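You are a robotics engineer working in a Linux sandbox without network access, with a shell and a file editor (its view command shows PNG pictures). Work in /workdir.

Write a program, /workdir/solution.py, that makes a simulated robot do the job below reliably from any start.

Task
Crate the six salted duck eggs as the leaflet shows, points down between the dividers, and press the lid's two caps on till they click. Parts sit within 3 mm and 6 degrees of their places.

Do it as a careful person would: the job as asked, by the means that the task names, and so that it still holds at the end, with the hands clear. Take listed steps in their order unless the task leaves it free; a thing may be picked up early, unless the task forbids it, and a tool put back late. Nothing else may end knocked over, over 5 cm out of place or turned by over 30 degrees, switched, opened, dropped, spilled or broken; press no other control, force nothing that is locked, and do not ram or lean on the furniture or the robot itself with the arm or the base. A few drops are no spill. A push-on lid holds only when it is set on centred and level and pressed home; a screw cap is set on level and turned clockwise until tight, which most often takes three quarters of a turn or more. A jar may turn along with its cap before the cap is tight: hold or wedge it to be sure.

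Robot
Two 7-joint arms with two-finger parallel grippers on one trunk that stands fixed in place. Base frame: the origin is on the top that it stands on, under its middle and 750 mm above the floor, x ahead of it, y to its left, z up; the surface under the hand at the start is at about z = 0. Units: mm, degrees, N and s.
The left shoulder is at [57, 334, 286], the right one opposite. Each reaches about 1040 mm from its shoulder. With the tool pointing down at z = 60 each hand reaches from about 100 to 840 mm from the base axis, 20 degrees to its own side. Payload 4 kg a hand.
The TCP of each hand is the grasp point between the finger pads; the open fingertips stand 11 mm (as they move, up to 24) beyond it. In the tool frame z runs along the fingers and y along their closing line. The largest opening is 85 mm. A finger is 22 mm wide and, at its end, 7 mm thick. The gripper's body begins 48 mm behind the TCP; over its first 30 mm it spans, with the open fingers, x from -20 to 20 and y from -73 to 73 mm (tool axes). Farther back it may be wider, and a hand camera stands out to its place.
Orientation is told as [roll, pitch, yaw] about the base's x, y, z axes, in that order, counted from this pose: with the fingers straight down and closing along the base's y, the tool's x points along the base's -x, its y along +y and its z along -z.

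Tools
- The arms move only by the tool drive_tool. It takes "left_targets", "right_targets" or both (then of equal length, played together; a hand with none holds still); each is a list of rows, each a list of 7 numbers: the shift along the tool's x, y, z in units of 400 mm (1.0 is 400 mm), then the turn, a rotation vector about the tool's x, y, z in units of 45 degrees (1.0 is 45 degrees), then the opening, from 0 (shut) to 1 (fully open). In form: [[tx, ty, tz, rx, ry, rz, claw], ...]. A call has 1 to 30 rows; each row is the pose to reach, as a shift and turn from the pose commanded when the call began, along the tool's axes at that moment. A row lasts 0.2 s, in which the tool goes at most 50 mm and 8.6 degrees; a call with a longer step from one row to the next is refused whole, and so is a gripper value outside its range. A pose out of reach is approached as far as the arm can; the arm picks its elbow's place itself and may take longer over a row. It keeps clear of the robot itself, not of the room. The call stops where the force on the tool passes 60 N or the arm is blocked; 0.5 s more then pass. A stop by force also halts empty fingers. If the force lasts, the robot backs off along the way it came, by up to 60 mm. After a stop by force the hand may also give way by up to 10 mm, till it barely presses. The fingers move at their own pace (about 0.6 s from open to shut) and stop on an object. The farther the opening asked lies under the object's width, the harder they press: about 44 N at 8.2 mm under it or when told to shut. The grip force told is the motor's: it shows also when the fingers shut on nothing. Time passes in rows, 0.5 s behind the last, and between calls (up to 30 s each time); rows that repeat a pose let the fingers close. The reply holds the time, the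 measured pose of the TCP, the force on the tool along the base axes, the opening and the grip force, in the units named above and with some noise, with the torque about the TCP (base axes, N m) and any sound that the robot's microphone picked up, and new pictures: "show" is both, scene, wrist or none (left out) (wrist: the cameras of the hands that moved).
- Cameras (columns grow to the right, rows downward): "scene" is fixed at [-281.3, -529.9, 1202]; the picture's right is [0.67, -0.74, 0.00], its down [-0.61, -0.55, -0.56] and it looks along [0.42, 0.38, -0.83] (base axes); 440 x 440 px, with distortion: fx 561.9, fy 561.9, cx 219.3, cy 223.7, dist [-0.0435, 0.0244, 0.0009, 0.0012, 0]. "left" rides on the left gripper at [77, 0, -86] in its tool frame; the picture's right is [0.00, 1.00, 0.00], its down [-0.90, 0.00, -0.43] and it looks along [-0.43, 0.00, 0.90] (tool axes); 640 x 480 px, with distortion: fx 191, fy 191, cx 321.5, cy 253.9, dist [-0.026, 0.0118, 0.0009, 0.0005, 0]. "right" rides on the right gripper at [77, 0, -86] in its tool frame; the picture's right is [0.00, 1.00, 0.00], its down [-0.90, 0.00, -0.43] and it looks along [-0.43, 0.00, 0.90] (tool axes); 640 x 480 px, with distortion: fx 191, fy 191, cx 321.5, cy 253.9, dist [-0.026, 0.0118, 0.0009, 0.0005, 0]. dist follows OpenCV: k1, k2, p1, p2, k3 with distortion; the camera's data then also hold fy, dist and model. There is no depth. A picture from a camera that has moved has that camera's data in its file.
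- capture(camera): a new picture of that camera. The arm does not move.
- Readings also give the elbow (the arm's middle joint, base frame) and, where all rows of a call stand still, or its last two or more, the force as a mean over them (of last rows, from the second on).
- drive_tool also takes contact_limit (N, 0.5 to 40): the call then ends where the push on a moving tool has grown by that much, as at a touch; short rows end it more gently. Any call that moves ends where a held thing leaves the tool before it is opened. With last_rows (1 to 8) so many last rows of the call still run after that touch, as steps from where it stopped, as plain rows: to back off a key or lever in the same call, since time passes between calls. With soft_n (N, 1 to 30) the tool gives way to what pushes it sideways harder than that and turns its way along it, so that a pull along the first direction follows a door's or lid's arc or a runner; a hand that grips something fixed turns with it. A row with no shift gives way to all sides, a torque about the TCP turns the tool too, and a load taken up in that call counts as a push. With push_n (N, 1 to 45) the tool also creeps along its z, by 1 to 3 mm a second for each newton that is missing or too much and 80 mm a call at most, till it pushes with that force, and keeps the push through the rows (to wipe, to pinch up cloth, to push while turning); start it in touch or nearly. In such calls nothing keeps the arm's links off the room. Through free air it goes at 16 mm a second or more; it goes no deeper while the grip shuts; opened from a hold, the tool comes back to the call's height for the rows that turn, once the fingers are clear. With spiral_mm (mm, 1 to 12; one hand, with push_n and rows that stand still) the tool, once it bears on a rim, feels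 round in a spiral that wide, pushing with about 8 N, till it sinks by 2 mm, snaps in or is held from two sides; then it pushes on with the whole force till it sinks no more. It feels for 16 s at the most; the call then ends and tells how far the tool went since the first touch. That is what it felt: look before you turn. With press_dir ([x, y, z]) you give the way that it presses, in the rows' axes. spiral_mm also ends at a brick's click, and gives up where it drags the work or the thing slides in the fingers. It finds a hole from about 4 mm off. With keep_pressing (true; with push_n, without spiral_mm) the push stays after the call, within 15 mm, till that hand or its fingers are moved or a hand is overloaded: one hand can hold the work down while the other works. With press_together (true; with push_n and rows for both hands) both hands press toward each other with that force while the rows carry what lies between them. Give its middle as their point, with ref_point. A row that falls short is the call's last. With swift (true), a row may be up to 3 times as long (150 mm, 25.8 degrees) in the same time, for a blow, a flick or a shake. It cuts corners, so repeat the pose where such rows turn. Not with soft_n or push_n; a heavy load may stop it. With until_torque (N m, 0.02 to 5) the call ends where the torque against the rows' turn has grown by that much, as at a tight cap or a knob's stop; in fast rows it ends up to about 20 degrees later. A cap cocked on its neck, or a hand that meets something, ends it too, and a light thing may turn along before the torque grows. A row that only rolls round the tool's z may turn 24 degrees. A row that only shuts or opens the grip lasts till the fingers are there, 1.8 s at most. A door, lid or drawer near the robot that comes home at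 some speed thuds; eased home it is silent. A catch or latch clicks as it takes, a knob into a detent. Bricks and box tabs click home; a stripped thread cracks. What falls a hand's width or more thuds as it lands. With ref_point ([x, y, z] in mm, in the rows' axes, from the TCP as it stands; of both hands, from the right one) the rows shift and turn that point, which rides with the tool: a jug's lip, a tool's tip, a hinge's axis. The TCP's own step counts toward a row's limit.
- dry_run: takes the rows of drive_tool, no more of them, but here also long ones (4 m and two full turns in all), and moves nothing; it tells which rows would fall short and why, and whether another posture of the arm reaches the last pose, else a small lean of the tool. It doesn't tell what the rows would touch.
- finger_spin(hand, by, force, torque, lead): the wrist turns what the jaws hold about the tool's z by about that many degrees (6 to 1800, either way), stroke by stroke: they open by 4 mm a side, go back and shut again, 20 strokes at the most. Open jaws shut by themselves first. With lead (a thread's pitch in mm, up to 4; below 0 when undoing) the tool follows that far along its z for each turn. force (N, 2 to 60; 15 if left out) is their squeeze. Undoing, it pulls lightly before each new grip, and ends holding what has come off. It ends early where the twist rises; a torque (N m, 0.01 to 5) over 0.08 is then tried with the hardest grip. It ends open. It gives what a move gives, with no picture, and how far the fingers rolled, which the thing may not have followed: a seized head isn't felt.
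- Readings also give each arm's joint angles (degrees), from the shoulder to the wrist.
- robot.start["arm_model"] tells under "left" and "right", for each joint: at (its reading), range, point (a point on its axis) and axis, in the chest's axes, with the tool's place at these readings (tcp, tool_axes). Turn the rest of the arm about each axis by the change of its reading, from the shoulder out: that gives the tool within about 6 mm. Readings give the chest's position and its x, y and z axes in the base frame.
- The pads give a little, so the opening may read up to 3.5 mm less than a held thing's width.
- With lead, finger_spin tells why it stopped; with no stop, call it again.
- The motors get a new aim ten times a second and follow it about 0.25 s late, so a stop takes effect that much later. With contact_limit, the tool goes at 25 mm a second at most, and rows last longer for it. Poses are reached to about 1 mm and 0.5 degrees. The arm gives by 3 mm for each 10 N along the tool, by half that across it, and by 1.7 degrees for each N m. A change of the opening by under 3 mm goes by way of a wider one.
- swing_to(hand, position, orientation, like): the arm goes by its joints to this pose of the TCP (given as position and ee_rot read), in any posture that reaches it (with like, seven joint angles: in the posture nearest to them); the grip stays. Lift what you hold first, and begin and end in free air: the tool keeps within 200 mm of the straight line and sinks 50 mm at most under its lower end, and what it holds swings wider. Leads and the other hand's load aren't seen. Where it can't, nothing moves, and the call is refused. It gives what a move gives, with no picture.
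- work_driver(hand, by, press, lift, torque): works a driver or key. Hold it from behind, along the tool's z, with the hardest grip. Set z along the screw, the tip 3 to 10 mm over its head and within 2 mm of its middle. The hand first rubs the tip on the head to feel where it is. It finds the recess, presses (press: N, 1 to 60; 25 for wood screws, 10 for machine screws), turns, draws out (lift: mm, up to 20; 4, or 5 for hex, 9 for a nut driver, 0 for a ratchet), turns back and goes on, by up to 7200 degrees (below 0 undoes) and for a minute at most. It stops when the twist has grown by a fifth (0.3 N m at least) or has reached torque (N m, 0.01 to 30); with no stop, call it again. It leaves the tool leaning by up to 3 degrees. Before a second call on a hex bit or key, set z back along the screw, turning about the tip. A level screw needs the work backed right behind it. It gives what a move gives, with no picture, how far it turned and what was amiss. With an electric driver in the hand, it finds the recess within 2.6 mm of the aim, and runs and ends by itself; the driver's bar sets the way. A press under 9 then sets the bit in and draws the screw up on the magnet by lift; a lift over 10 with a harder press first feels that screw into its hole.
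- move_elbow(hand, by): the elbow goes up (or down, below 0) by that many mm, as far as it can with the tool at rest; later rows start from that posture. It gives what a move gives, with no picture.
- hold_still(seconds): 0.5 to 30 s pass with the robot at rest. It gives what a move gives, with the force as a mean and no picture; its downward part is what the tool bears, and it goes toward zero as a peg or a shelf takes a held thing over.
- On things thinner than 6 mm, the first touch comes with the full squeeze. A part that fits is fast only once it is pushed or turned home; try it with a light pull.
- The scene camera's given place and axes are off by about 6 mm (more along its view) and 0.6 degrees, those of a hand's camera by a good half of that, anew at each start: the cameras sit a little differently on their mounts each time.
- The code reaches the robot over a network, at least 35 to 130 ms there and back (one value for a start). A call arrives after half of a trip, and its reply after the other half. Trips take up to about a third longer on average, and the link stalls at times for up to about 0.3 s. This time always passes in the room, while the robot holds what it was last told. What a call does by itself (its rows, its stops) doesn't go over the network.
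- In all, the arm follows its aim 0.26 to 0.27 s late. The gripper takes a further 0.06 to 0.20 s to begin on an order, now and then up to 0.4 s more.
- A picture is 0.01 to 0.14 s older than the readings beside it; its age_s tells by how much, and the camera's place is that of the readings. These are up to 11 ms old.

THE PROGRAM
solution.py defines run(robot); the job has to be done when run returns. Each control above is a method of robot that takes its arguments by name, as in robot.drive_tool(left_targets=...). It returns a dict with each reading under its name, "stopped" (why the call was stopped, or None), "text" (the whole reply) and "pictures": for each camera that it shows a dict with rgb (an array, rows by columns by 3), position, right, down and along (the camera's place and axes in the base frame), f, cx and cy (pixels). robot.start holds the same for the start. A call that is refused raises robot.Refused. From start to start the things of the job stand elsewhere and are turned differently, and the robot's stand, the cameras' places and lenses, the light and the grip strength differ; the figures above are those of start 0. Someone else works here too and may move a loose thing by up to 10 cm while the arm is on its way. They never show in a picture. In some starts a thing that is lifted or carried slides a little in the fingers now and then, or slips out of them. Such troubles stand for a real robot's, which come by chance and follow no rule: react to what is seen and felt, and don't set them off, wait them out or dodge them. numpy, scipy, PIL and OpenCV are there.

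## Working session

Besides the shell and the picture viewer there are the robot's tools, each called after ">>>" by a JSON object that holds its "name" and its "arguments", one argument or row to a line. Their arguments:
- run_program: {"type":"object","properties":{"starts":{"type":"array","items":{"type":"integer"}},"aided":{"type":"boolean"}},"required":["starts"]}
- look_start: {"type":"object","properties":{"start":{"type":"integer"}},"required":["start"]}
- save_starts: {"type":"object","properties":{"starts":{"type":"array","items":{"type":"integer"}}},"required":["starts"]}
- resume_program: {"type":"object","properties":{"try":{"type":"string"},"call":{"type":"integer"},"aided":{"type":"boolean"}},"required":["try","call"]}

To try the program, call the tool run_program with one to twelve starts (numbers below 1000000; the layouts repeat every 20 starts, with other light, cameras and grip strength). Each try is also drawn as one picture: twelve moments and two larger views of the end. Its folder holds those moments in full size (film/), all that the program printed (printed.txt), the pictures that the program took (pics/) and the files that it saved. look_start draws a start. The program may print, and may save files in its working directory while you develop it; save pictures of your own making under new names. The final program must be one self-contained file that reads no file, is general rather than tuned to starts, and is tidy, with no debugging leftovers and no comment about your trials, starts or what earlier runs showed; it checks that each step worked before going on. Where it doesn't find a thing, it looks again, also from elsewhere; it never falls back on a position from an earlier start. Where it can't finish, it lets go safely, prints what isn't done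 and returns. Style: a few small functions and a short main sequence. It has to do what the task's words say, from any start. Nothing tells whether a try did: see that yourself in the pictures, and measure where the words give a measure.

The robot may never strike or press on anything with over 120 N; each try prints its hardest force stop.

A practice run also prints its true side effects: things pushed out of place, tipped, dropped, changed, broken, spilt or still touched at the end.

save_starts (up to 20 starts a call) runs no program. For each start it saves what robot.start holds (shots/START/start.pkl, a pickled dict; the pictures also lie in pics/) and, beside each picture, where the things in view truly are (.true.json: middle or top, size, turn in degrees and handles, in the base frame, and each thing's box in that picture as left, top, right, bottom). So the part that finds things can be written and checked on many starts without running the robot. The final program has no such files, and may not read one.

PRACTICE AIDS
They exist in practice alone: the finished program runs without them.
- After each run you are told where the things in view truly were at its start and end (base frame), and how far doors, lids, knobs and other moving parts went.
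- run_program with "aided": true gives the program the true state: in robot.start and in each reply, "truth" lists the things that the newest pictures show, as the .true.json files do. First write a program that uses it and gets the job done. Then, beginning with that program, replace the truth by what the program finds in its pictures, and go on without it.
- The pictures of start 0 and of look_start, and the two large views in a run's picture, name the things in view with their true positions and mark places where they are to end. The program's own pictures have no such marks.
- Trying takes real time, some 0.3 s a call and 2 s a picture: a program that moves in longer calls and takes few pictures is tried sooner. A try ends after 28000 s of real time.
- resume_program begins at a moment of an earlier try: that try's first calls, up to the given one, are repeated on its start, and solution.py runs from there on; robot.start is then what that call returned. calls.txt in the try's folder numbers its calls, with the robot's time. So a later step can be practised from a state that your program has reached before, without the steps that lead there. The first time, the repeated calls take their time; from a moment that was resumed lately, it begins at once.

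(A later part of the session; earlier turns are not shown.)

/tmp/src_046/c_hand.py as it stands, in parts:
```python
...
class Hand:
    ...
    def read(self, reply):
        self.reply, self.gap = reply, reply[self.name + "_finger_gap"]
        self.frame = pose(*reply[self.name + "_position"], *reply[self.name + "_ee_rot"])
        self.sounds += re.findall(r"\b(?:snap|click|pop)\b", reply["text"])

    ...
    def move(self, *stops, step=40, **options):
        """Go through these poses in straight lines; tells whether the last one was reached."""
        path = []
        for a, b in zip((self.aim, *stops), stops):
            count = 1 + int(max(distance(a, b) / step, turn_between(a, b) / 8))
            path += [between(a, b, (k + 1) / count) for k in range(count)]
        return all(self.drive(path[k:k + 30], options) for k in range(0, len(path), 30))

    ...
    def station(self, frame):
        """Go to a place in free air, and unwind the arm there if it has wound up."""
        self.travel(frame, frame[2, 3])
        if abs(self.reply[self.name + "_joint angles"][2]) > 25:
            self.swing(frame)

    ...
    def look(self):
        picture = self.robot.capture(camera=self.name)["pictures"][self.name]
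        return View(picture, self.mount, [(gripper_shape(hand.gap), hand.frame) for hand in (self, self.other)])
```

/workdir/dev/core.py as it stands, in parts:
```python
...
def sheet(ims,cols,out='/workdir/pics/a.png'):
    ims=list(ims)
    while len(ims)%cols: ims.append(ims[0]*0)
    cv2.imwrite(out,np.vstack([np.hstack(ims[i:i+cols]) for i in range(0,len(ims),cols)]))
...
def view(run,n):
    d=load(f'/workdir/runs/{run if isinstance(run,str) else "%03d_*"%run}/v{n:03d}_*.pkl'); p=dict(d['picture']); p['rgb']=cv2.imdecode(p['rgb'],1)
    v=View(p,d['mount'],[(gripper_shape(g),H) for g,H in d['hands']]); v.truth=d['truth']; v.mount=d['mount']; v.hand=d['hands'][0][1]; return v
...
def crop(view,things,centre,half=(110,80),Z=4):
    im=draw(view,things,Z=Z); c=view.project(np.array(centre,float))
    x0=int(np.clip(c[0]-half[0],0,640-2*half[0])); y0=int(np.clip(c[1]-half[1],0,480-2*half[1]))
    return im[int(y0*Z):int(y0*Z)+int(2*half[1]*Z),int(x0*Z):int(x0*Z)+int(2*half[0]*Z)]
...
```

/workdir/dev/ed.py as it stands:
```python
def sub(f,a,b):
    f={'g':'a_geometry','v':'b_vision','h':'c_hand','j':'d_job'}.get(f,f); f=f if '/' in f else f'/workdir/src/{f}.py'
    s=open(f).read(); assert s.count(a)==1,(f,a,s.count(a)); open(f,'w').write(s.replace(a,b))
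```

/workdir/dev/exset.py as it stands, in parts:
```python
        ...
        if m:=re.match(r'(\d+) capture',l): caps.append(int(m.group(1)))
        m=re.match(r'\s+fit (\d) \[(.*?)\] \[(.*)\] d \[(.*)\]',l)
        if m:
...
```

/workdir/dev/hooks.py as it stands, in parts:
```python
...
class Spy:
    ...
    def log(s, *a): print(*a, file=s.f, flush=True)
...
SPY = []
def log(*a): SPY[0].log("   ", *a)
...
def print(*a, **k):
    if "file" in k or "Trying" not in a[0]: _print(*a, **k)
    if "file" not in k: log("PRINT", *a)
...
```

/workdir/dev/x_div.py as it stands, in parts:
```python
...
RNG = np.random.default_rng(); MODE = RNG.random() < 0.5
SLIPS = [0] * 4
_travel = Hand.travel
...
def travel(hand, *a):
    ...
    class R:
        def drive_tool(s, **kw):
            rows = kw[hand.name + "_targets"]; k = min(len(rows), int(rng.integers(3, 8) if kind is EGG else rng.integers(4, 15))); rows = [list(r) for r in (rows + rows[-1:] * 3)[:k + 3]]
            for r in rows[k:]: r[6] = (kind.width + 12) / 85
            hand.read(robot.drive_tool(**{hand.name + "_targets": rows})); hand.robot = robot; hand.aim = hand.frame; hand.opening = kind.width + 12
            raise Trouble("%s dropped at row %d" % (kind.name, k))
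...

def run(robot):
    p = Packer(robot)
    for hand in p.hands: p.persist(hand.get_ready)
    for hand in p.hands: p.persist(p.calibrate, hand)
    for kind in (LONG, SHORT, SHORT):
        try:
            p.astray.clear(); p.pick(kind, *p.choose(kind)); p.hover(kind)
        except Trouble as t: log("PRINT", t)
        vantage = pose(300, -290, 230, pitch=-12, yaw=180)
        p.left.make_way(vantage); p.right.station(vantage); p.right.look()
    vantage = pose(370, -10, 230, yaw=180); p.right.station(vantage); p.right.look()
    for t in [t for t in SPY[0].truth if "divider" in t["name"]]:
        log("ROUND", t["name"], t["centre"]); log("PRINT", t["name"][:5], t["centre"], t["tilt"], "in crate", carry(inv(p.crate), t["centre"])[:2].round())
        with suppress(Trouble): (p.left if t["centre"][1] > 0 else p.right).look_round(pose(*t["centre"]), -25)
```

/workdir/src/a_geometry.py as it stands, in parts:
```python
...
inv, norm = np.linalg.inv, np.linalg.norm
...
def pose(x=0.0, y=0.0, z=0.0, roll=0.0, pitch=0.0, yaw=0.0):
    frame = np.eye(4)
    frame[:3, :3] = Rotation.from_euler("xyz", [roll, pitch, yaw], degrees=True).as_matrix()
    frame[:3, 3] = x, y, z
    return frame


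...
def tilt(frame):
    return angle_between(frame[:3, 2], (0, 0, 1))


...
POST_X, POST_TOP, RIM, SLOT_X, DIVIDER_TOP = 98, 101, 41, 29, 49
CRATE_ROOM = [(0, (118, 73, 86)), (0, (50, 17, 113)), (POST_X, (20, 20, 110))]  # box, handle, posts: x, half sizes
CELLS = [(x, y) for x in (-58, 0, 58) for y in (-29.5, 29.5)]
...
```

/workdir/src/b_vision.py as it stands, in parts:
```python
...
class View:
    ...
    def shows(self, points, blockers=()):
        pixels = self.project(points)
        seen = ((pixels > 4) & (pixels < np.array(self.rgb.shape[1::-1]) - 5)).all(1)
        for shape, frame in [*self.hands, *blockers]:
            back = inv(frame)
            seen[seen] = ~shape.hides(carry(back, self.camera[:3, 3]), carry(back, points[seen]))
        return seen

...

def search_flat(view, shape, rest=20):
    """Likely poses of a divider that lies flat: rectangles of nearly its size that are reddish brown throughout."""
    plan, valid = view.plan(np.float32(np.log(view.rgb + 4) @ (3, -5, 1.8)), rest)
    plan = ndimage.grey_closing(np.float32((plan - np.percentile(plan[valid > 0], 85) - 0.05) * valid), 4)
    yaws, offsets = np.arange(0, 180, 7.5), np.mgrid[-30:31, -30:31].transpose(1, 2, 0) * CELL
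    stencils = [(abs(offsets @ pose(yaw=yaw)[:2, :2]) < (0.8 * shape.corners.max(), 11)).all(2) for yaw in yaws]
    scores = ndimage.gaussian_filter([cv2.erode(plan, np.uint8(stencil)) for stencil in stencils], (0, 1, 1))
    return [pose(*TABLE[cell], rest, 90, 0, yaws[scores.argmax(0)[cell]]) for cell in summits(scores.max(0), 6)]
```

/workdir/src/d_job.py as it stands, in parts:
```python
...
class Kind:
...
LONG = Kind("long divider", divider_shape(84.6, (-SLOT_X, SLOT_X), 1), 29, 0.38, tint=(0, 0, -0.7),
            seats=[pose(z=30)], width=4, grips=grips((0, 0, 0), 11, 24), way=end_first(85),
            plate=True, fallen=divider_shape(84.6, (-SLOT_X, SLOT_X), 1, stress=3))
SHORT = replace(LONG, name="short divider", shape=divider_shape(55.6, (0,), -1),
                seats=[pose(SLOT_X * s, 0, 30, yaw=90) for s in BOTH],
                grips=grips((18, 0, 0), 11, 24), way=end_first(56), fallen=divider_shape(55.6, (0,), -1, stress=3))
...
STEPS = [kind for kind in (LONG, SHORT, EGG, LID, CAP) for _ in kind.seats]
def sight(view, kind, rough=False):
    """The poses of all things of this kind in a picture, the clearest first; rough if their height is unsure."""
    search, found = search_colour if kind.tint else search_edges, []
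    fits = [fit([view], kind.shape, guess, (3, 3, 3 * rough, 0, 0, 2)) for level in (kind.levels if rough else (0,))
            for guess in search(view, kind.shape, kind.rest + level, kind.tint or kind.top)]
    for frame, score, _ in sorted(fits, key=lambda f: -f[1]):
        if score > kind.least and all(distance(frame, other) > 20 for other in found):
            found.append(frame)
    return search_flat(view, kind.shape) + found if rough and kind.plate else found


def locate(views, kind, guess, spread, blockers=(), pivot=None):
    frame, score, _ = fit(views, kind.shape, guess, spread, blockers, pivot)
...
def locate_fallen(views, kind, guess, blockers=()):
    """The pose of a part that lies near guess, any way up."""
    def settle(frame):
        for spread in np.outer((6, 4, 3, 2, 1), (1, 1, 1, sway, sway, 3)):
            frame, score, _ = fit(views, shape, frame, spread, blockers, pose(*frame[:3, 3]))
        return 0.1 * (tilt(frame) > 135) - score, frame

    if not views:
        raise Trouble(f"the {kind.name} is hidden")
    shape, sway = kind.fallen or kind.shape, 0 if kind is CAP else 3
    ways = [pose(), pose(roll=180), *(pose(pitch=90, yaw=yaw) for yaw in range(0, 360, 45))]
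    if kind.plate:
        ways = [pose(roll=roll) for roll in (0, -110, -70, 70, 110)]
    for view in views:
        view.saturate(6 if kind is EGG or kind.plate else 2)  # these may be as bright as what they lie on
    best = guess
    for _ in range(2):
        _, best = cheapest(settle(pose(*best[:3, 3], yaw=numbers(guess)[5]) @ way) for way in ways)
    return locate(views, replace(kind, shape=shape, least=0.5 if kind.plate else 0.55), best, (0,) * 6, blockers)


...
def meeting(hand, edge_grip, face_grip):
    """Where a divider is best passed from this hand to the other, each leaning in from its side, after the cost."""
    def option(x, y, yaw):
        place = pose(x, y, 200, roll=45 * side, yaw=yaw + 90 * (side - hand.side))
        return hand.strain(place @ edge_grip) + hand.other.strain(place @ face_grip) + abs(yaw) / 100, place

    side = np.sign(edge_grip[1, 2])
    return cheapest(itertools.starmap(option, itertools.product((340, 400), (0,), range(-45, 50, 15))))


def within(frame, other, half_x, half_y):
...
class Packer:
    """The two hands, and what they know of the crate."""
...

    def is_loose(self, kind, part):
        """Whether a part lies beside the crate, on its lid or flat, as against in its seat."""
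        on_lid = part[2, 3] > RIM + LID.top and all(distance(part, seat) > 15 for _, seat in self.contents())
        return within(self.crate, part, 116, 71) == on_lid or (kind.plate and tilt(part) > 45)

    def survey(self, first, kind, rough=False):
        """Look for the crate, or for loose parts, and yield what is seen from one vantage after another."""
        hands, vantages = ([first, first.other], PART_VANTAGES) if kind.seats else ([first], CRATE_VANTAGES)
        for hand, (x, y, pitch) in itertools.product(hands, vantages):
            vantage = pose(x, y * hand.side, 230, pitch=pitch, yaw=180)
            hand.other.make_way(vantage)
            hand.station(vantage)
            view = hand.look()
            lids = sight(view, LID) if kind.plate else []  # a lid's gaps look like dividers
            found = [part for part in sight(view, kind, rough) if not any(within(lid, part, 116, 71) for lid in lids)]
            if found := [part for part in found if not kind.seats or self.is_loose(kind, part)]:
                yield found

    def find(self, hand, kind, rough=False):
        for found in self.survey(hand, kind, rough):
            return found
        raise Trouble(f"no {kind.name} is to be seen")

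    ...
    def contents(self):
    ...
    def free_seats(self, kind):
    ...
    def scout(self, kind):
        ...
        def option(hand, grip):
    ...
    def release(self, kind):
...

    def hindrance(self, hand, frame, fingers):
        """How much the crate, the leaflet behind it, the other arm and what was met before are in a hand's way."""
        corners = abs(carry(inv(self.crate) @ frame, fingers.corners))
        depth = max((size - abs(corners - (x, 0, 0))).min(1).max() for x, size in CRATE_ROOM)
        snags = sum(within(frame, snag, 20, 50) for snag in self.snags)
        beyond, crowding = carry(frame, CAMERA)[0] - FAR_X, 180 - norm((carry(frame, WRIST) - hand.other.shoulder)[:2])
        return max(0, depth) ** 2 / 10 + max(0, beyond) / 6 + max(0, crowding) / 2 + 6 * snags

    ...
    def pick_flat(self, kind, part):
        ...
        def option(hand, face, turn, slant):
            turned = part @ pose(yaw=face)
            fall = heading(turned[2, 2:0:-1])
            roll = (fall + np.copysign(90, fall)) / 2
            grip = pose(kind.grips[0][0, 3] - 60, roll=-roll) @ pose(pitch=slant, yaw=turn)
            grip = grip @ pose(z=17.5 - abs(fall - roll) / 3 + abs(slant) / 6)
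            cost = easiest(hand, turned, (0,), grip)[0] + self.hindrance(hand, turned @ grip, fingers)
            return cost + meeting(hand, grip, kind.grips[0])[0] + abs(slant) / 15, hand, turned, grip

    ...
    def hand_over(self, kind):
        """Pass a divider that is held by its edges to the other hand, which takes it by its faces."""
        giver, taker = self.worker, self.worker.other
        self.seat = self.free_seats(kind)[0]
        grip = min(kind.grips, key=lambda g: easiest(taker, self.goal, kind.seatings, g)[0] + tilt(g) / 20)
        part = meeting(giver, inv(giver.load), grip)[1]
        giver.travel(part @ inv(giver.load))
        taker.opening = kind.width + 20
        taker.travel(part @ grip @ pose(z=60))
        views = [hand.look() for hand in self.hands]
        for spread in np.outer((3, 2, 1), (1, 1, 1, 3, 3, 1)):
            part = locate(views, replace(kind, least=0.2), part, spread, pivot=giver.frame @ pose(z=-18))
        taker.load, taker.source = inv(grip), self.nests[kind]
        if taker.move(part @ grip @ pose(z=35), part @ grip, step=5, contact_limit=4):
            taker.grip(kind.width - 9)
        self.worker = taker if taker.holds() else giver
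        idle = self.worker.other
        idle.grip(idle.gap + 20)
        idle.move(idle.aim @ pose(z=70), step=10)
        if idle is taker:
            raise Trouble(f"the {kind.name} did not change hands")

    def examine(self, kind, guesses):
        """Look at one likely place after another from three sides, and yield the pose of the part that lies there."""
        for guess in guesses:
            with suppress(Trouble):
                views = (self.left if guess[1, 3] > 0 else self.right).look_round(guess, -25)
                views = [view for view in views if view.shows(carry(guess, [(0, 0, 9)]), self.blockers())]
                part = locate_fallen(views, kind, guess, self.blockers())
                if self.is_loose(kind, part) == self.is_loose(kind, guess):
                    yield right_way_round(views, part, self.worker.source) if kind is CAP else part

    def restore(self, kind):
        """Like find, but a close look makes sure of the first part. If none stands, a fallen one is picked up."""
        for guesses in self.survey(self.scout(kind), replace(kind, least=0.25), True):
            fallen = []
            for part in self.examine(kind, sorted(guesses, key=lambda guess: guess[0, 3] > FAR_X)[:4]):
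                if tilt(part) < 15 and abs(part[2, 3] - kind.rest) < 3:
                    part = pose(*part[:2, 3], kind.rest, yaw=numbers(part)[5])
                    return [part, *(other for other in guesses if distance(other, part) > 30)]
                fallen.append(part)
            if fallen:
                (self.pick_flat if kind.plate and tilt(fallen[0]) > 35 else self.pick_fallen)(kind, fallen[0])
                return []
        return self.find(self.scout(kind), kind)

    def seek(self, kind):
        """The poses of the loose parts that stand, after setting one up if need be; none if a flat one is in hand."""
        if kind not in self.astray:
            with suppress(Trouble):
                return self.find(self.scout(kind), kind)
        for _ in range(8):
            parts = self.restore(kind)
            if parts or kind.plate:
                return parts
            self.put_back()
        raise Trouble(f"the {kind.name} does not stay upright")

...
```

View /tmp/pv.png

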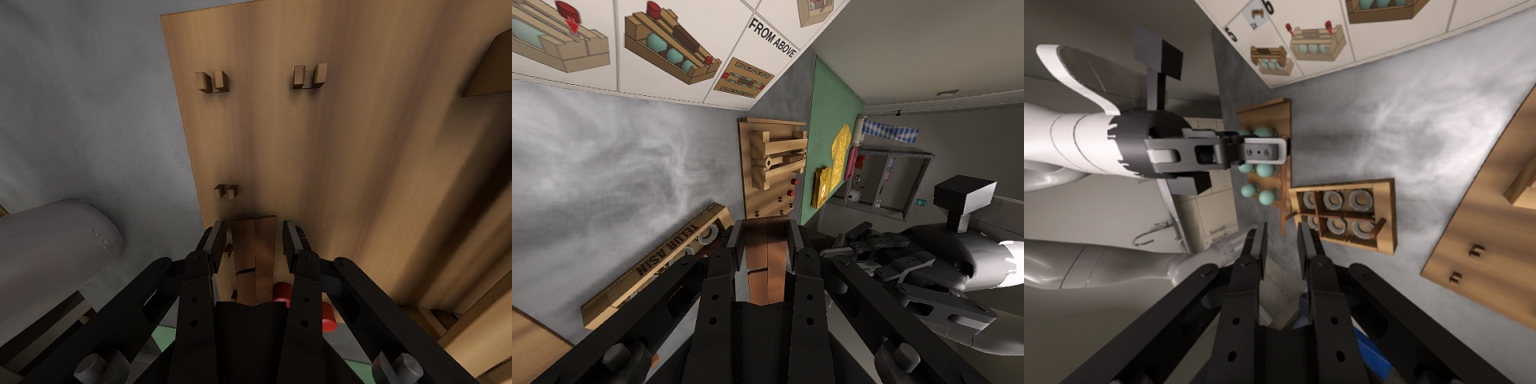

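```bash
cd /workdir && python3 - <<'E'
exec(open('dev/ed.py').read())
sub('j','''        part = meeting(giver, inv(giver.load), grip)[1]
        giver.travel(part @ inv(giver.load))
        taker.opening = kind.width + 20
        taker.travel(part @ grip @ pose(z=60))
        views = [hand.look() for hand in self.hands]
        for spread in np.outer((3, 2, 1), (1, 1, 1, 3, 3, 1)):
            part = locate(views, replace(kind, least=0.2), part, spread, pivot=giver.frame @ pose(z=-18))
        taker.load, taker.source = inv(grip), self.nests[kind]
        if taker.move(part @ grip @ pose(z=35), part @ grip, step=5, contact_limit=4):
''','''        giver.travel(meeting(giver, inv(giver.load), grip)[1] @ inv(giver.load))
        target = giver.frame @ giver.load @ grip
        taker.opening, taker.load, taker.source = kind.width + 20, inv(grip), self.nests[kind]
        taker.travel(target @ pose(z=60))
        if taker.move(target, step=5, contact_limit=4):
''')
sub('j','''    def option(x, y, yaw):
        place = pose(x, y, 200,''','''    def option(x, yaw):
        place = pose(x, 0, 200,''')
sub('j','(340, 400), (0,), range','(330, 380), range')
sub('j','''            if fallen:
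''','''            if fallen:
                self.nests.setdefault(kind, pose(*fallen[0][:2, 3], kind.rest))
''')
sub('j','''                return self.find(self.scout(kind), kind)
        for _ in range(8):''','''                return self.find(self.scout(kind), kind)
            self.astray.append(kind)
        for _ in range(8):''')
sub('j','''            found = [part for part in sight(view, kind, rough) if not any(within(lid, part, 116, 71) for lid in lids)]
            if found := [part for part in found if not kind.seats or self.is_loose(kind, part)]:
                yield found
''','''            found = [part for part in sight(view, kind, rough) if not any(within(lid, part, 116, 71) for lid in lids)]
            found = [part for part in found if tilt(part) < 45 or view.shows(part[None, :3, 3], self.contents())]
            if found := [part for part in found if not kind.seats or self.is_loose(kind, part)]:
                yield found
''')
s=open('dev/x_div.py').read()
s=s[:s.index('def run(robot)')].replace('SLIPS = [0] * 4','SLIPS = [0, 1, 2]').replace('rng.integers(4, 15)','rng.integers(3, 12)')
s+='''
_pl = Packer.pick_flat
def pick_flat(self, kind, f):
    t = min(SPY[0].truth, key=lambda t: norm(f[:3, 3] - t["centre"]) + 999 * (not t["name"].endswith(kind.name)))
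    s = "PRINT flat %s t%.0f/%d e%.0f" % (f[:3, 3].astype(int), tilt(f), t["tilt"], norm(f[:3, 3] - t["centre"]))
    try: _pl(self, kind, f); log(s, "ok", self.worker.name[0])
    except Trouble as t: log(s, self.worker.name[0]); raise
Packer.pick_flat = pick_flat
del STEPS[3:]
_persist = Packer.persist
def persist(self, action, *a, tries=6): return _persist(self, action, *a, tries=2 if tries == 4 else tries)
Packer.persist = persist
'''
open('dev/x_div2.py','w').write(s)
E
dev/B dev/x_div2.py
```

```text
(no output)
```

>>> {"name": "run_program", "arguments": {
  "starts": [100,103,106,108,111,112],
  "aided": true
}}

```text
start 100: the program ran to its end; ended at 231 s after 88 calls; force stops 0; side effects: none; picture: runs/049_start100/film.png
truly, at the start (base frame, mm): egg crate middle [282.0, 41.0, 51.0], turned -95.0 degrees; salted duck egg middle [225.0, 384.0, 40.0], turned -94.0 degrees; salted duck egg middle [219.0, 284.0, 40.0], turned -94.0 degrees; salted duck egg middle [310.0, 378.0, 40.0], turned -94.0 degrees; salted duck egg middle [304.0, 279.0, 40.0], turned -94.0 degrees; salted duck egg middle [395.0, 373.0, 40.0], turned -94.0 degrees; salted duck egg middle [388.0, 273.0, 40.0], turned -94.0 degrees; long divider middle [255.0, -205.0, 29.0], turned -90.0 degrees; short divider middle [200.0, -179.0, 29.0], turned 0.0 degrees; short divider middle [200.0, -311.0, 29.0], turned 0.0 degrees; slatted lid middle [400.0, -245.0, 43.0], turned -90.0 degrees; post cap middle [250.0, -330.0, 18.0], turned -90.0 degrees; post cap middle [295.0, -355.0, 18.0], turned -90.0 degrees; egg crate leaflet middle [596.0, 59.0, 133.0], turned -90.0 degrees; crate parts board middle [330.0, -245.0, 15.0], turned -90.0 degrees; egg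 board middle [322.0, 327.0, 15.0], turned -94.0 degrees
truly, at the end (base frame, mm): egg crate middle [282.0, 41.0, 51.0], turned -95.0 degrees; salted duck egg middle [225.0, 384.0, 40.0], turned -94.0 degrees; salted duck egg middle [219.0, 284.0, 40.0], turned -94.0 degrees; salted duck egg middle [310.0, 378.0, 40.0], turned -94.0 degrees; salted duck egg middle [304.0, 279.0, 40.0], turned -94.0 degrees; salted duck egg middle [395.0, 373.0, 40.0], turned -94.0 degrees; salted duck egg middle [388.0, 273.0, 40.0], turned -94.0 degrees; long divider middle [302.0, 42.0, 35.0], turned -102.0 degrees; short divider middle [200.0, -179.0, 29.0], turned 0.0 degrees; short divider middle [200.0, -311.0, 29.0], turned 0.0 degrees; slatted lid middle [400.0, -245.0, 43.0], turned -90.0 degrees; post cap middle [250.0, -330.0, 18.0], turned -90.0 degrees; post cap middle [295.0, -355.0, 18.0], turned -90.0 degrees; egg board middle [322.0, 327.0, 15.0], turned -94.0 degrees; crate parts board middle [330.0, -245.0, 15.0], turned -90.0 degrees; egg crate leaflet middle [596.0, 59.0, 133.0], turned -90.0 degrees
Stopped: the long divider cannot be gripped as it lies. Not done: long divider, short divider, short divider

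start 103: the program ran to its end; ended at 646 s after 261 calls; force stops 0; side effects: none; picture: runs/049_start103/film.png
truly, at the start (base frame, mm): egg crate middle [349.0, 114.0, 51.0], turned -125.0 degrees; salted duck egg middle [275.0, 437.0, 40.0], turned -92.0 degrees; salted duck egg middle [270.0, 338.0, 40.0], turned -92.0 degrees; salted duck egg middle [360.0, 434.0, 40.0], turned -92.0 degrees; salted duck egg middle [355.0, 334.0, 40.0], turned -92.0 degrees; salted duck egg middle [444.0, 430.0, 40.0], turned -92.0 degrees; salted duck egg middle [440.0, 330.0, 40.0], turned -92.0 degrees; long divider middle [288.0, -173.0, 29.0], turned -96.0 degrees; short divider middle [236.0, -142.0, 29.0], turned -6.0 degrees; short divider middle [223.0, -273.0, 29.0], turned -6.0 degrees; slatted lid middle [430.0, -216.0, 43.0], turned -91.0 degrees; post cap middle [270.0, -297.0, 18.0], turned -96.0 degrees; post cap middle [313.0, -327.0, 18.0], turned -96.0 degrees; crate parts board middle [358.0, -221.0, 15.0], turned -96.0 degrees; egg board middle [372.0, 383.0, 15.0], turned -92.0 degrees; egg crate leaflet middle [646.0, 109.0, 133.0], turned -90.0 degrees
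truly, at the end (base frame, mm): egg crate middle [348.0, 114.0, 51.0], turned -124.0 degrees; salted duck egg middle [275.0, 437.0, 40.0], turned -92.0 degrees; salted duck egg middle [270.0, 338.0, 40.0], turned -92.0 degrees; salted duck egg middle [360.0, 434.0, 40.0], turned -92.0 degrees; salted duck egg middle [355.0, 334.0, 40.0], turned -92.0 degrees; salted duck egg middle [444.0, 430.0, 40.0], turned -92.0 degrees; salted duck egg middle [440.0, 330.0, 40.0], turned -92.0 degrees; long divider middle [348.0, 114.0, 30.0], turned 56.0 degrees; short divider middle [331.0, 90.0, 30.0], turned -124.0 degrees; short divider middle [365.0, 138.0, 30.0], turned -124.0 degrees; slatted lid middle [430.0, -216.0, 43.0], turned -91.0 degrees; post cap middle [271.0, -297.0, 18.0], turned -96.0 degrees; post cap middle [313.0, -327.0, 18.0], turned -96.0 degrees; egg board middle [372.0, 383.0, 15.0], turned -92.0 degrees; crate parts board middle [358.0, -221.0, 15.0], turned -96.0 degrees; folded yellow t-shirt middle [242.0, -630.0, 31.0], turned -89.0 degrees
The crate is packed and both caps have clicked.

start 106: the program ran to its end; ended at 1391 s after 591 calls; force stops 0; side effects: none; picture: runs/049_start106/film.png
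truly, at the start (base frame, mm): egg crate middle [294.0, 33.0, 51.0], turned -98.0 degrees; salted duck egg middle [219.0, 358.0, 40.0], turned -92.0 degrees; salted duck egg middle [216.0, 258.0, 40.0], turned -92.0 degrees; salted duck egg middle [304.0, 355.0, 40.0], turned -92.0 degrees; salted duck egg middle [301.0, 255.0, 40.0], turned -92.0 degrees; salted duck egg middle [389.0, 352.0, 40.0], turned -92.0 degrees; salted duck egg middle [386.0, 252.0, 40.0], turned -92.0 degrees; long divider middle [221.0, -272.0, 29.0], turned -87.0 degrees; short divider middle [165.0, -249.0, 29.0], turned 3.0 degrees; short divider middle [171.0, -381.0, 29.0], turned 3.0 degrees; slatted lid middle [368.0, -305.0, 43.0], turned -87.0 degrees; post cap middle [222.0, -397.0, 18.0], turned -87.0 degrees; post cap middle [268.0, -420.0, 18.0], turned -87.0 degrees; egg crate leaflet middle [596.0, 9.0, 133.0], turned -90.0 degrees; egg board middle [318.0, 304.0, 15.0], turned -92.0 degrees; crate parts board middle [298.0, -308.0, 15.0], turned -87.0 degrees
truly, at the end (base frame, mm): egg crate middle [294.0, 33.0, 51.0], turned -98.0 degrees; salted duck egg middle [219.0, 358.0, 40.0], turned -92.0 degrees; salted duck egg middle [216.0, 258.0, 40.0], turned -92.0 degrees; salted duck egg middle [304.0, 355.0, 40.0], turned -92.0 degrees; salted duck egg middle [301.0, 255.0, 40.0], turned -92.0 degrees; salted duck egg middle [389.0, 352.0, 40.0], turned -92.0 degrees; salted duck egg middle [386.0, 252.0, 40.0], turned -92.0 degrees; long divider middle [256.0, -131.0, 46.0], turned -90.0 degrees; short divider middle [165.0, -249.0, 29.0], turned 3.0 degrees; short divider middle [171.0, -381.0, 29.0], turned 3.0 degrees; slatted lid middle [368.0, -305.0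, 43.0], turned -87.0 degrees; post cap middle [222.0, -397.0, 18.0], turned -87.0 degrees; post cap middle [268.0, -420.0, 18.0], turned -87.0 degrees; egg board middle [318.0, 304.0, 15.0], turned -92.0 degrees; crate parts board middle [298.0, -308.0, 15.0], turned -87.0 degrees; egg crate leaflet middle [596.0, 9.0, 133.0], turned -90.0 degrees
Stopped: no long divider is to be seen. Not done: long divider, short divider, short divider

start 108: the program ran to its end; ended at 230 s after 88 calls; force stops 0; side effects: none; picture: runs/049_start108/film.png
truly, at the start (base frame, mm): egg crate middle [340.0, 22.0, 51.0], turned -76.0 degrees; salted duck egg middle [272.0, 335.0, 40.0], turned -93.0 degrees; salted duck egg middle [267.0, 235.0, 40.0], turned -93.0 degrees; salted duck egg middle [357.0, 331.0, 40.0], turned -93.0 degrees; salted duck egg middle [352.0, 231.0, 40.0], turned -93.0 degrees; salted duck egg middle [442.0, 327.0, 40.0], turned -93.0 degrees; salted duck egg middle [437.0, 227.0, 40.0], turned -93.0 degrees; long divider middle [274.0, -244.0, 29.0], turned -95.0 degrees; short divider middle [222.0, -213.0, 29.0], turned -5.0 degrees; short divider middle [211.0, -344.0, 29.0], turned -5.0 degrees; slatted lid middle [415.0, -296.0, 43.0], turned -95.0 degrees; post cap middle [259.0, -368.0, 18.0], turned -95.0 degrees; post cap middle [300.0, -415.0, 18.0], turned 17.0 degrees; crate parts board middle [346.0, -290.0, 15.0], turned -95.0 degrees; egg board middle [370.0, 280.0, 15.0], turned -93.0 degrees; egg crate leaflet middle [637.0, 13.0, 133.0], turned -90.0 degrees
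truly, at the end (base frame, mm): egg crate middle [340.0, 22.0, 51.0], turned -76.0 degrees; salted duck egg middle [272.0, 335.0, 40.0], turned -93.0 degrees; salted duck egg middle [267.0, 235.0, 40.0], turned -93.0 degrees; salted duck egg middle [357.0, 331.0, 40.0], turned -93.0 degrees; salted duck egg middle [352.0, 231.0, 40.0], turned -93.0 degrees; salted duck egg middle [437.0, 227.0, 40.0], turned -93.0 degrees; long divider middle [318.0, 10.0, 35.0], turned -82.0 degrees; short divider middle [223.0, -213.0, 29.0], turned -5.0 degrees; short divider middle [212.0, -344.0, 29.0], turned -5.0 degrees; slatted lid middle [417.0, -296.0, 43.0], turned -95.0 degrees; post cap middle [260.0, -368.0, 18.0], turned -95.0 degrees; post cap middle [301.0, -415.0, 18.0], turned 17.0 degrees; egg board middle [370.0, 280.0, 15.0], turned -93.0 degrees; crate parts board middle [347.0, -290.0, 15.0], turned -95.0 degrees; egg crate leaflet middle [637.0, 13.0, 133.0], turned -90.0 degrees
Stopped: the long divider cannot be gripped as it lies. Not done: long divider, short divider, short divider

start 111: the program ran to its end; ended at 1782 s after 715 calls; force stops 0; side effects: none; picture: runs/049_start111/film.png
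truly, at the start (base frame, mm): egg crate middle [236.0, 51.0, 51.0], turned -90.0 degrees; salted duck egg middle [219.0, 378.0, 40.0], turned -88.0 degrees; salted duck egg middle [223.0, 278.0, 40.0], turned -88.0 degrees; salted duck egg middle [304.0, 381.0, 40.0], turned -88.0 degrees; salted duck egg middle [308.0, 281.0, 40.0], turned -88.0 degrees; salted duck egg middle [389.0, 384.0, 40.0], turned -88.0 degrees; salted duck egg middle [393.0, 284.0, 40.0], turned -88.0 degrees; long divider middle [239.0, -196.0, 29.0], turned -88.0 degrees; short divider middle [183.0, -172.0, 29.0], turned 2.0 degrees; short divider middle [188.0, -304.0, 29.0], turned 2.0 degrees; slatted lid middle [386.0, -230.0, 43.0], turned -88.0 degrees; post cap middle [239.0, -321.0, 18.0], turned -88.0 degrees; post cap middle [293.0, -315.0, 18.0], turned 129.0 degrees; egg crate leaflet middle [598.0, 72.0, 133.0], turned -90.0 degrees; egg board middle [321.0, 332.0, 15.0], turned -88.0 degrees; crate parts board middle [316.0, -233.0, 15.0], turned -88.0 degrees
truly, at the end (base frame, mm): egg crate middle [236.0, 51.0, 51.0], turned -90.0 degrees; salted duck egg middle [219.0, 378.0, 40.0], turned -88.0 degrees; salted duck egg middle [223.0, 278.0, 40.0], turned -88.0 degrees; salted duck egg middle [304.0, 381.0, 40.0], turned -88.0 degrees; salted duck egg middle [308.0, 281.0, 40.0], turned -88.0 degrees; salted duck egg middle [389.0, 384.0, 40.0], turned -88.0 degrees; salted duck egg middle [393.0, 284.0, 40.0], turned -88.0 degrees; long divider middle [239.0, 55.0, 45.0], turned -93.0 degrees; short divider middle [181.0, -172.0, 29.0], turned 2.0 degrees; short divider middle [188.0, -304.0, 29.0], turned 2.0 degrees; slatted lid middle [385.0, -230.0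, 43.0], turned -88.0 degrees; post cap middle [239.0, -321.0, 18.0], turned -88.0 degrees; post cap middle [293.0, -315.0, 18.0], turned 129.0 degrees; egg board middle [321.0, 332.0, 15.0], turned -88.0 degrees; crate parts board middle [315.0, -233.0, 15.0], turned -88.0 degrees; egg crate leaflet middle [598.0, 72.0, 133.0], turned -90.0 degrees
Stopped: no long divider is to be seen. Not done: long divider, short divider, short divider

start 112: the program ran to its end; ended at 315 s after 114 calls; force stops 0; side effects: none; picture: runs/049_start112/film.png
truly, at the start (base frame, mm): egg crate middle [273.0, -49.0, 51.0], turned 21.0 degrees; salted duck egg middle [276.0, 271.0, 40.0], turned -89.0 degrees; salted duck egg middle [278.0, 171.0, 40.0], turned -89.0 degrees; salted duck egg middle [361.0, 273.0, 40.0], turned -89.0 degrees; salted duck egg middle [363.0, 173.0, 40.0], turned -89.0 degrees; salted duck egg middle [446.0, 274.0, 40.0], turned -89.0 degrees; salted duck egg middle [448.0, 174.0, 40.0], turned -89.0 degrees; long divider middle [298.0, -321.0, 29.0], turned -90.0 degrees; short divider middle [243.0, -295.0, 29.0], turned 0.0 degrees; short divider middle [243.0, -427.0, 29.0], turned 0.0 degrees; slatted lid middle [443.0, -361.0, 43.0], turned -90.0 degrees; post cap middle [293.0, -446.0, 18.0], turned -90.0 degrees; post cap middle [338.0, -471.0, 18.0], turned -90.0 degrees; egg crate leaflet middle [646.0, -41.0, 133.0], turned -90.0 degrees; crate parts board middle [373.0, -361.0, 15.0], turned -90.0 degrees; egg board middle [377.0, 223.0, 15.0], turned -89.0 degrees
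truly, at the end (base frame, mm): egg crate middle [273.0, -49.0, 51.0], turned 21.0 degrees; salted duck egg middle [276.0, 271.0, 40.0], turned -89.0 degrees; salted duck egg middle [278.0, 171.0, 40.0], turned -89.0 degrees; salted duck egg middle [361.0, 273.0, 40.0], turned -89.0 degrees; salted duck egg middle [363.0, 173.0, 40.0], turned -89.0 degrees; salted duck egg middle [446.0, 274.0, 40.0], turned -89.0 degrees; salted duck egg middle [448.0, 174.0, 40.0], turned -89.0 degrees; long divider middle [294.0, -197.0, 2.0], turned -2.0 degrees; short divider middle [243.0, -288.0, 29.0], turned -1.0 degrees; short divider middle [242.0, -420.0, 29.0], turned -1.0 degrees; slatted lid middle [442.0, -356.0, 43.0], turned -91.0 degrees; post cap middle [292.0, -440.0, 18.0], turned -91.0 degrees; post cap middle [337.0, -465.0, 18.0], turned -91.0 degrees; crate parts board middle [372.0, -355.0, 15.0], turned -91.0 degrees; egg board middle [377.0, 223.0, 15.0], turned -89.0 degrees; egg crate leaflet middle [646.0, -41.0, 133.0], turned -90.0 degrees
Stopped: the long divider is not in the fingers. Not done: long divider, short divider, short divider
```

```bash
cd /workdir; dev/P 49 | sed -E 's/(long|short) divider/\1/g; s/ +/ /g; s/(FINAL \S+ \S+ \S+).*/\1/'
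```

```text
100: @35 long dropped at row 10; @46 flat [302 41 36] t88/89 e1 l; @46 long cannot be gripped as lies; @56 flat [302 41 36] t89/89 e1 l; @56 long cannot be gripped as lies; @66 flat [302 41 36] t89/89 e2 l; @66 long cannot be gripped as lies; @77 flat [302 41 36] t88/89 e1 l; @77 long cannot be gripped as lies; @87 flat [302 41 36] t89/89 e1 l; @87 Stopped: long cannot be gripped as lies.; @88 FINAL 21/89 263/0 207/0
103: @38 long dropped at row 4; @70 flat [279 -77 15] t105/107 e1 l; @70 fingers met something by long; @99 flat [279 -77 15] t104/107 e1 ok r; @136 short dropped at row 3; @155 SLIP; @156 short not in fingers; @218 short dropped at row 5; @236 flat [ 258 -155 17] t109/110 e2 ok l; @261 FINAL 0/0 1/0 1/0
106: @35 long dropped at row 7; @150 no long seen x4; @590 Stopped: no long seen.; @591 FINAL 169/14 338/0 282/0
108: @36 long dropped at row 10; @47 flat [317 10 36] t89/91 e2 l; @47 long cannot be gripped as lies; @57 flat [317 10 36] t88/91 e2 l; @57 long cannot be gripped as lies; @67 flat [317 10 36] t89/91 e2 l; @67 long cannot be gripped as lies; @77 flat [317 10 36] t89/91 e2 l; @77 long cannot be gripped as lies; @87 flat [317 10 36] t89/91 e2 l; @87 Stopped: long cannot be gripped as lies.; @88 FINAL 26/91 285/0 241/0
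111: @36 long dropped at row 11; @136 flat [ 172 -223 28] t35/18 e286 l; @136 fingers met something by long; @310 no long seen x3; @714 Stopped: no long seen.; @715 FINAL 16/18 258/8 202/8
112: @36 long dropped at row 8; @53 SLIP; @54 flat [ 293 -201 6] t97/99 e1 r; @54 long not in fingers; @69 flat [ 294 -199 6] t97/99 e0 r; @69 long not in fingers; @82 flat [ 294 -198 6] t100/100 e1 r; @82 fingers met something by long; @95 flat [ 294 -198 6] t100/100 e1 l; @95 fingers met something by long; @113 flat [ 294 -198 6] t100/100 e1 r; @113 Stopped: long not in fingers.; @114 FINAL 152/90 229/0 256/0
```

```bash
cd /workdir && cat > /tmp/a.py <<'E'
exec(open('/workdir/dev/core.py').read())
import warnings; warnings.simplefilter('ignore')
run='049_start106'; c=np.array([256,-131,46])
ns=[n for n in sorted(int(f.split('/')[-1][1:4]) for f in glob.glob(f'/workdir/runs/{run}/v*.pkl')) if 35<n<150]
print(' '.join('%d:%s'%(n,[int(norm(g[:2,3]-c[:2])) for g in search_flat(view(run,n),LONG.shape)]) for n in ns))
sheet([crop(view(run,n),[],c,(130,100),1.5) for n in ns[:4]],4,'/tmp/pv.png')
E
python3 /tmp/a.py; grep -B1 -E "^[0-9]+ (drive|swing)" runs/049_start106/log.txt | grep "fit 3 \[169" | head -9 | sed -E 's/ d \[.*\]//'
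```

```text
39:[] 41:[] 43:[] 45:[] 47:[] 49:[] 52:[178, 188] 54:[] 56:[] 58:[] 60:[] 62:[67] 64:[] 67:[] 69:[159] 72:[] 74:[] 76:[] 79:[167] 82:[] 84:[] 86:[] 89:[] 91:[] 93:[] 95:[164, 203, 201, 198] 98:[] 100:[] 102:[] 104:[] 106:[] 108:[] 110:[] 112:[] 114:[] 116:[] 118:[48, 67] 120:[] 122:[] 124:[] 126:[] 128:[] 130:[] 132:[] 135:[176, 162, 206, 204, 202] 138:[] 140:[171, 159] 142:[164] 144:[] 146:[] 148:[]
    fit 3 [169   4  35] [ 165.9 -278.5   25.1  111.4    0.7   93.4] score 0.31
    fit 3 [169   4  35] [ 171.  -294.2   28.8  -13.4   -3.8   90.1] score 0.29
    fit 3 [169   4  35] [ 158.6 -279.9   14.7  103.2   -0.2   93.2] score 0.37
    fit 3 [169   4  35] [ 159.9 -279.9   16.6  105.6   -0.5   93. ] score 0.37
    fit 3 [169   4  35] [ 160.5 -279.9   17.5  105.3   -0.6   93. ] score 0.35
    fit 3 [169   4  35] [ 183.8 -337.1   40.3  -66.8   -1.5   92.1] score 0.30
    fit 3 [169   4  35] [ 180.3 -299.1   38.9  -67.1   -0.3   93.1] score 0.29
    fit 3 [169   4  35] [ 168.8 -295.    27.4  -21.7   -1.7   91.6] score 0.30
    fit 3 [169   4  35] [ 162.7 -280.    30.8   15.2   -0.1   93.1] score 0.41
```

View /tmp/pv.png

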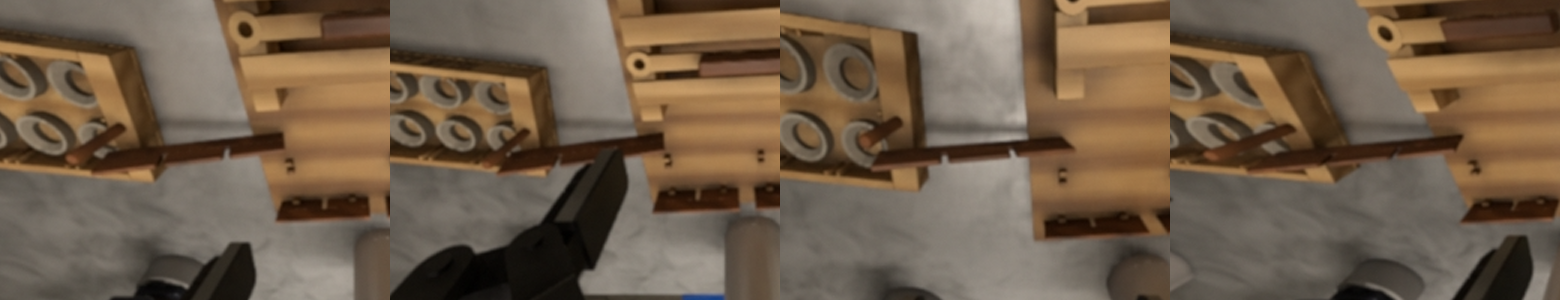

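```bash
cd /workdir && python3 - <<'E'
exec(open('dev/ed.py').read())
sub('v','''def search_flat(view, shape, rest=20):
    """Likely poses of a divider that lies flat: rectangles of nearly its size that are reddish brown throughout."""''','''def search_plate(view, shape, rest, width):
    """Likely places of a fallen divider: rectangles of nearly its length that are reddish brown throughout."""''')
sub('v','''    stencils = [(abs(offsets @ pose(yaw=yaw)[:2, :2]) < (0.8 * shape.corners.max(), 11)).all(2) for yaw in yaws]''',
'''    stencils = [(abs(offsets @ pose(yaw=yaw)[:2, :2]) < (0.8 * shape.corners.max(), width / 2)).all(2) for yaw in yaws]''')
E
cat > /tmp/a.py <<'E'
exec(open('/workdir/dev/core.py').read())
import warnings; warnings.simplefilter('ignore')
for run,c in (('049_start106',(256,-131)),('049_start111',(239,55)),('049_start100',(302,42)),('049_start103',(279,-77))):
    ns=[n for n in sorted(int(f.split('/')[-1][1:4]) for f in glob.glob(f'/workdir/runs/{run}/v*.pkl')) if 36<n<(130 if '103' not in run else 98)]
    V=[(n,v) for n in ns if (v:=view(run,n)).hand[2,3]>220][:9]
    print(run[-3:],' '.join('%d:%s%s'%(n,*[[int(norm(g[:2,3]-c)) for g in search_plate(v,LONG.shape,*a)] for a in ((20,22),(40,9))]) for n,v in V).replace(', ',','))
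T,F=[],[]
for f in sorted(glob.glob('/workdir/runs/049_*/log.txt')):
    L=open(f).read().split('\n'); n=0
    for i,l in enumerate(L[:-1]):
        if 'capture' in l: n=int(l.split()[0])
        if re.search(r'fit 3 \[(169|111)',l) and 'fit 3' not in L[i+1]:
            p=np.array(re.findall(r'\[(.*?)\]',l)[1].split(),float); s=float(l.split()[-1]); name='long' if '[169' in l else 'short'
            d=min(norm(p[:3]-t['centre']) for t in view(f.split('/')[3],n).truth if name in t['name'] or 'crate' in t['name'])
            (T if d<5 else F).append((s,name[0],int(tilt(pose(*p))),int(d)))
print('true',sorted(t[:3] for t in T)); print('false',sorted(F)[-14:])
E
python3 /tmp/a.py | sed "s/'//g; s/, /,/g"
```

```text
106 39:[][5,9,29,56,152,193] 41:[][235,198,195,193,151,216] 43:[][11,167,164,162,226] 45:[][14,44,26,12,221,218] 47:[][7,46,31,212,209,207] 49:[][244,194] 52:[178,188][165,179,197,244] 67:[][432,452] 69:[159][14,120,457]
111 40:[][17,323,293,290,288,255] 42:[][13,325,348,61,361,327] 44:[][291,243,331,266] 46:[][335,255,315,313,310,308] 48:[][338,248,15,310] 50:[][15,291,311,316,340] 52:[288,305,255][298,280,259,246,223] 73:[262][219,18,9,8,302] 84:[292,282,265,32][227,252,16,341,306,291]
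100 39:[18][5,13,329,253,278,294] 49:[18][12,325,345,251,288] 59:[18][5,11,327,251] 70:[17][11,5,320,288,252] 80:[18][8,327,251]
103 41:[8,45,170,132,152][24,50,109,129,147,165] 74:[6,26,47][24,56,106,144,126,167]
true [(0.57,s,0),(0.59,s,109),(0.62,l,104),(0.63,l,104),(0.63,l,104),(0.65,l,88),(0.66,l,89),(0.66,l,89),(0.66,l,89),(0.66,s,0),(0.67,l,88),(0.67,l,88),(0.67,s,0),(0.68,l,88),(0.68,l,88),(0.68,l,89),(0.69,l,88),(0.72,l,97),(0.73,l,96),(0.74,l,99),(0.74,l,99),(0.75,l,100)]
false [(0.4,l,9,136),(0.4,l,9,136),(0.41,l,8,136),(0.41,l,15,139),(0.41,l,104,57),(0.41,l,105,57),(0.42,l,8,137),(0.43,l,8,137),(0.43,l,9,137),(0.43,l,9,137),(0.44,l,0,132),(0.44,l,8,136),(0.44,l,33,153),(0.51,l,35,143)]
```

```bash
cd /workdir && python3 - <<'E'
exec(open('dev/ed.py').read())
sub('j','''    for frame, score, _ in sorted(fits, key=lambda f: -f[1]):''','''    if rough and kind.plate:
        fits += [(guess, 1, None) for lie in ((20, 22), (35, 9)) for guess in search_plate(view, kind.shape, *lie)]
    for frame, score, _ in sorted(fits, key=lambda f: -f[1]):''')
sub('j','''    return search_flat(view, kind.shape) + found if rough and kind.plate else found
''','''    return found
''')
sub('j','least=0.5 if kind.plate','least=0.52 if kind.plate')
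sub('j','''    def is_loose(self, kind, part):
        """Whether a part lies beside the crate, on its lid or flat, as against in its seat."""
''','''    def is_loose(self, part, anywhere=False):
        """Whether a part lies beside the crate or on its lid; or, for a divider, anywhere but in a packed one."""
        if anywhere:
            return all(norm((inv(seat) @ part)[1:3, 3]) > 15 for _, seat in self.contents())
''')
sub('j','''116, 71) == on_lid or (kind.plate and tilt(part) > 45)''','''116, 71) == on_lid''')
sub('j','''            found = [part for part in found if tilt(part) < 45 or view.shows(part[None, :3, 3], self.contents())]
''','')
sub('j','or self.is_loose(kind, part)]','or self.is_loose(part, tilt(part) > 45)]')
sub('j','''self.is_loose(kind, part) == self.is_loose(kind, guess)''','''self.is_loose(part, kind.plate) == self.is_loose(guess, kind.plate)''')
sub('j','''    def hindrance(self, hand, frame, fingers):''','''    def hindrance(self, hand, frame, fingers):''')
sub('j','''        depth = max((size - abs(corners - (x, 0, 0))).min(1).max() for x, size in CRATE_ROOM)
''','''        room = [POST_ROOM] if self.free_seats(SHORT) else [POST_ROOM, BOX_ROOM, HANDLE_ROOM]
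        depth = max((size - abs(corners - (x, 0, 0))).min(1).max() for x, size in room)
''')
sub('g','''CRATE_ROOM = [(0, (118, 73, 86)), (0, (50, 17, 113)), (POST_X, (20, 20, 110))]  # box, handle, posts: x, half sizes''',
'''BOX_ROOM, HANDLE_ROOM, POST_ROOM = (0, (118, 73, 86)), (0, (50, 17, 113)), (POST_X, (20, 20, 110))  # x, half sizes''')
sub('j','''            roll = (fall + np.copysign(90, fall)) / 2
''','''            roll = np.copysign(90 + np.clip(1.3 * (abs(fall) - 90), -11, 11), fall)
''')
sub('j','''        self.seat = self.free_seats(kind)[0]
        grip = min(kind.grips''','''        grip = min(kind.grips''')
sub('j','''            if parts or kind.plate:
''','''            if parts or kind.plate:
                self.seat = self.free_seats(kind)[0]
''')
sub('dev/x_div2.py','rng.integers(3, 12)','rng.integers(3, 10)')
E
cat > dev/x_res2.py <<'E'

def run(robot):
    p = Packer(robot)
    for hand in p.hands[::-1]: hand.station(pose(360, 330 * hand.side, 200, yaw=180))
    for hand in p.hands: p.persist(p.calibrate, hand)
    p.astray.append(LONG); SLIPS.clear()
    try: p.persist(p.insert, LONG, tries=3); p.release(LONG)
    except Trouble as t: print(t)
E
dev/B dev/x_div2.py dev/x_res2.py
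```

```text
(no output)
```

>>> {"name": "resume_program", "arguments": {
  "try": "049_start100",
  "call": 35,
  "aided": true
}}

```text
start 100: the program ran to its end; ended at 284 s after 80 calls; force stops 0; side effects: none; picture: runs/050_start100/film.png
truly, at the start (base frame, mm): egg crate middle [282.0, 41.0, 51.0], turned -95.0 degrees; salted duck egg middle [225.0, 384.0, 40.0], turned -94.0 degrees; salted duck egg middle [219.0, 284.0, 40.0], turned -94.0 degrees; salted duck egg middle [310.0, 378.0, 40.0], turned -94.0 degrees; salted duck egg middle [304.0, 279.0, 40.0], turned -94.0 degrees; salted duck egg middle [395.0, 373.0, 40.0], turned -94.0 degrees; salted duck egg middle [388.0, 273.0, 40.0], turned -94.0 degrees; long divider middle [255.0, -205.0, 29.0], turned -90.0 degrees; short divider middle [200.0, -179.0, 29.0], turned 0.0 degrees; short divider middle [200.0, -311.0, 29.0], turned 0.0 degrees; slatted lid middle [400.0, -245.0, 43.0], turned -90.0 degrees; post cap middle [250.0, -330.0, 18.0], turned -90.0 degrees; post cap middle [295.0, -355.0, 18.0], turned -90.0 degrees; egg crate leaflet middle [596.0, 59.0, 133.0], turned -90.0 degrees; crate parts board middle [330.0, -245.0, 15.0], turned -90.0 degrees; egg board middle [322.0, 327.0, 15.0], turned -94.0 degrees
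truly, at the end (base frame, mm): egg crate middle [282.0, 41.0, 51.0], turned -94.0 degrees; salted duck egg middle [225.0, 384.0, 40.0], turned -94.0 degrees; salted duck egg middle [219.0, 284.0, 40.0], turned -94.0 degrees; salted duck egg middle [310.0, 378.0, 40.0], turned -94.0 degrees; salted duck egg middle [304.0, 279.0, 40.0], turned -94.0 degrees; salted duck egg middle [395.0, 373.0, 40.0], turned -94.0 degrees; salted duck egg middle [388.0, 273.0, 40.0], turned -94.0 degrees; long divider middle [283.0, 40.0, 30.0], turned -94.0 degrees; short divider middle [200.0, -179.0, 29.0], turned 0.0 degrees; short divider middle [200.0, -311.0, 29.0], turned 0.0 degrees; slatted lid middle [400.0, -245.0, 43.0], turned -90.0 degrees; post cap middle [250.0, -330.0, 18.0], turned -90.0 degrees; post cap middle [295.0, -355.0, 18.0], turned -90.0 degrees; egg crate leaflet middle [596.0, 59.0, 133.0], turned -90.0 degrees; crate parts board middle [330.0, -245.0, 15.0], turned -90.0 degrees; egg board middle [322.0, 327.0, 15.0], turned -94.0 degrees
```

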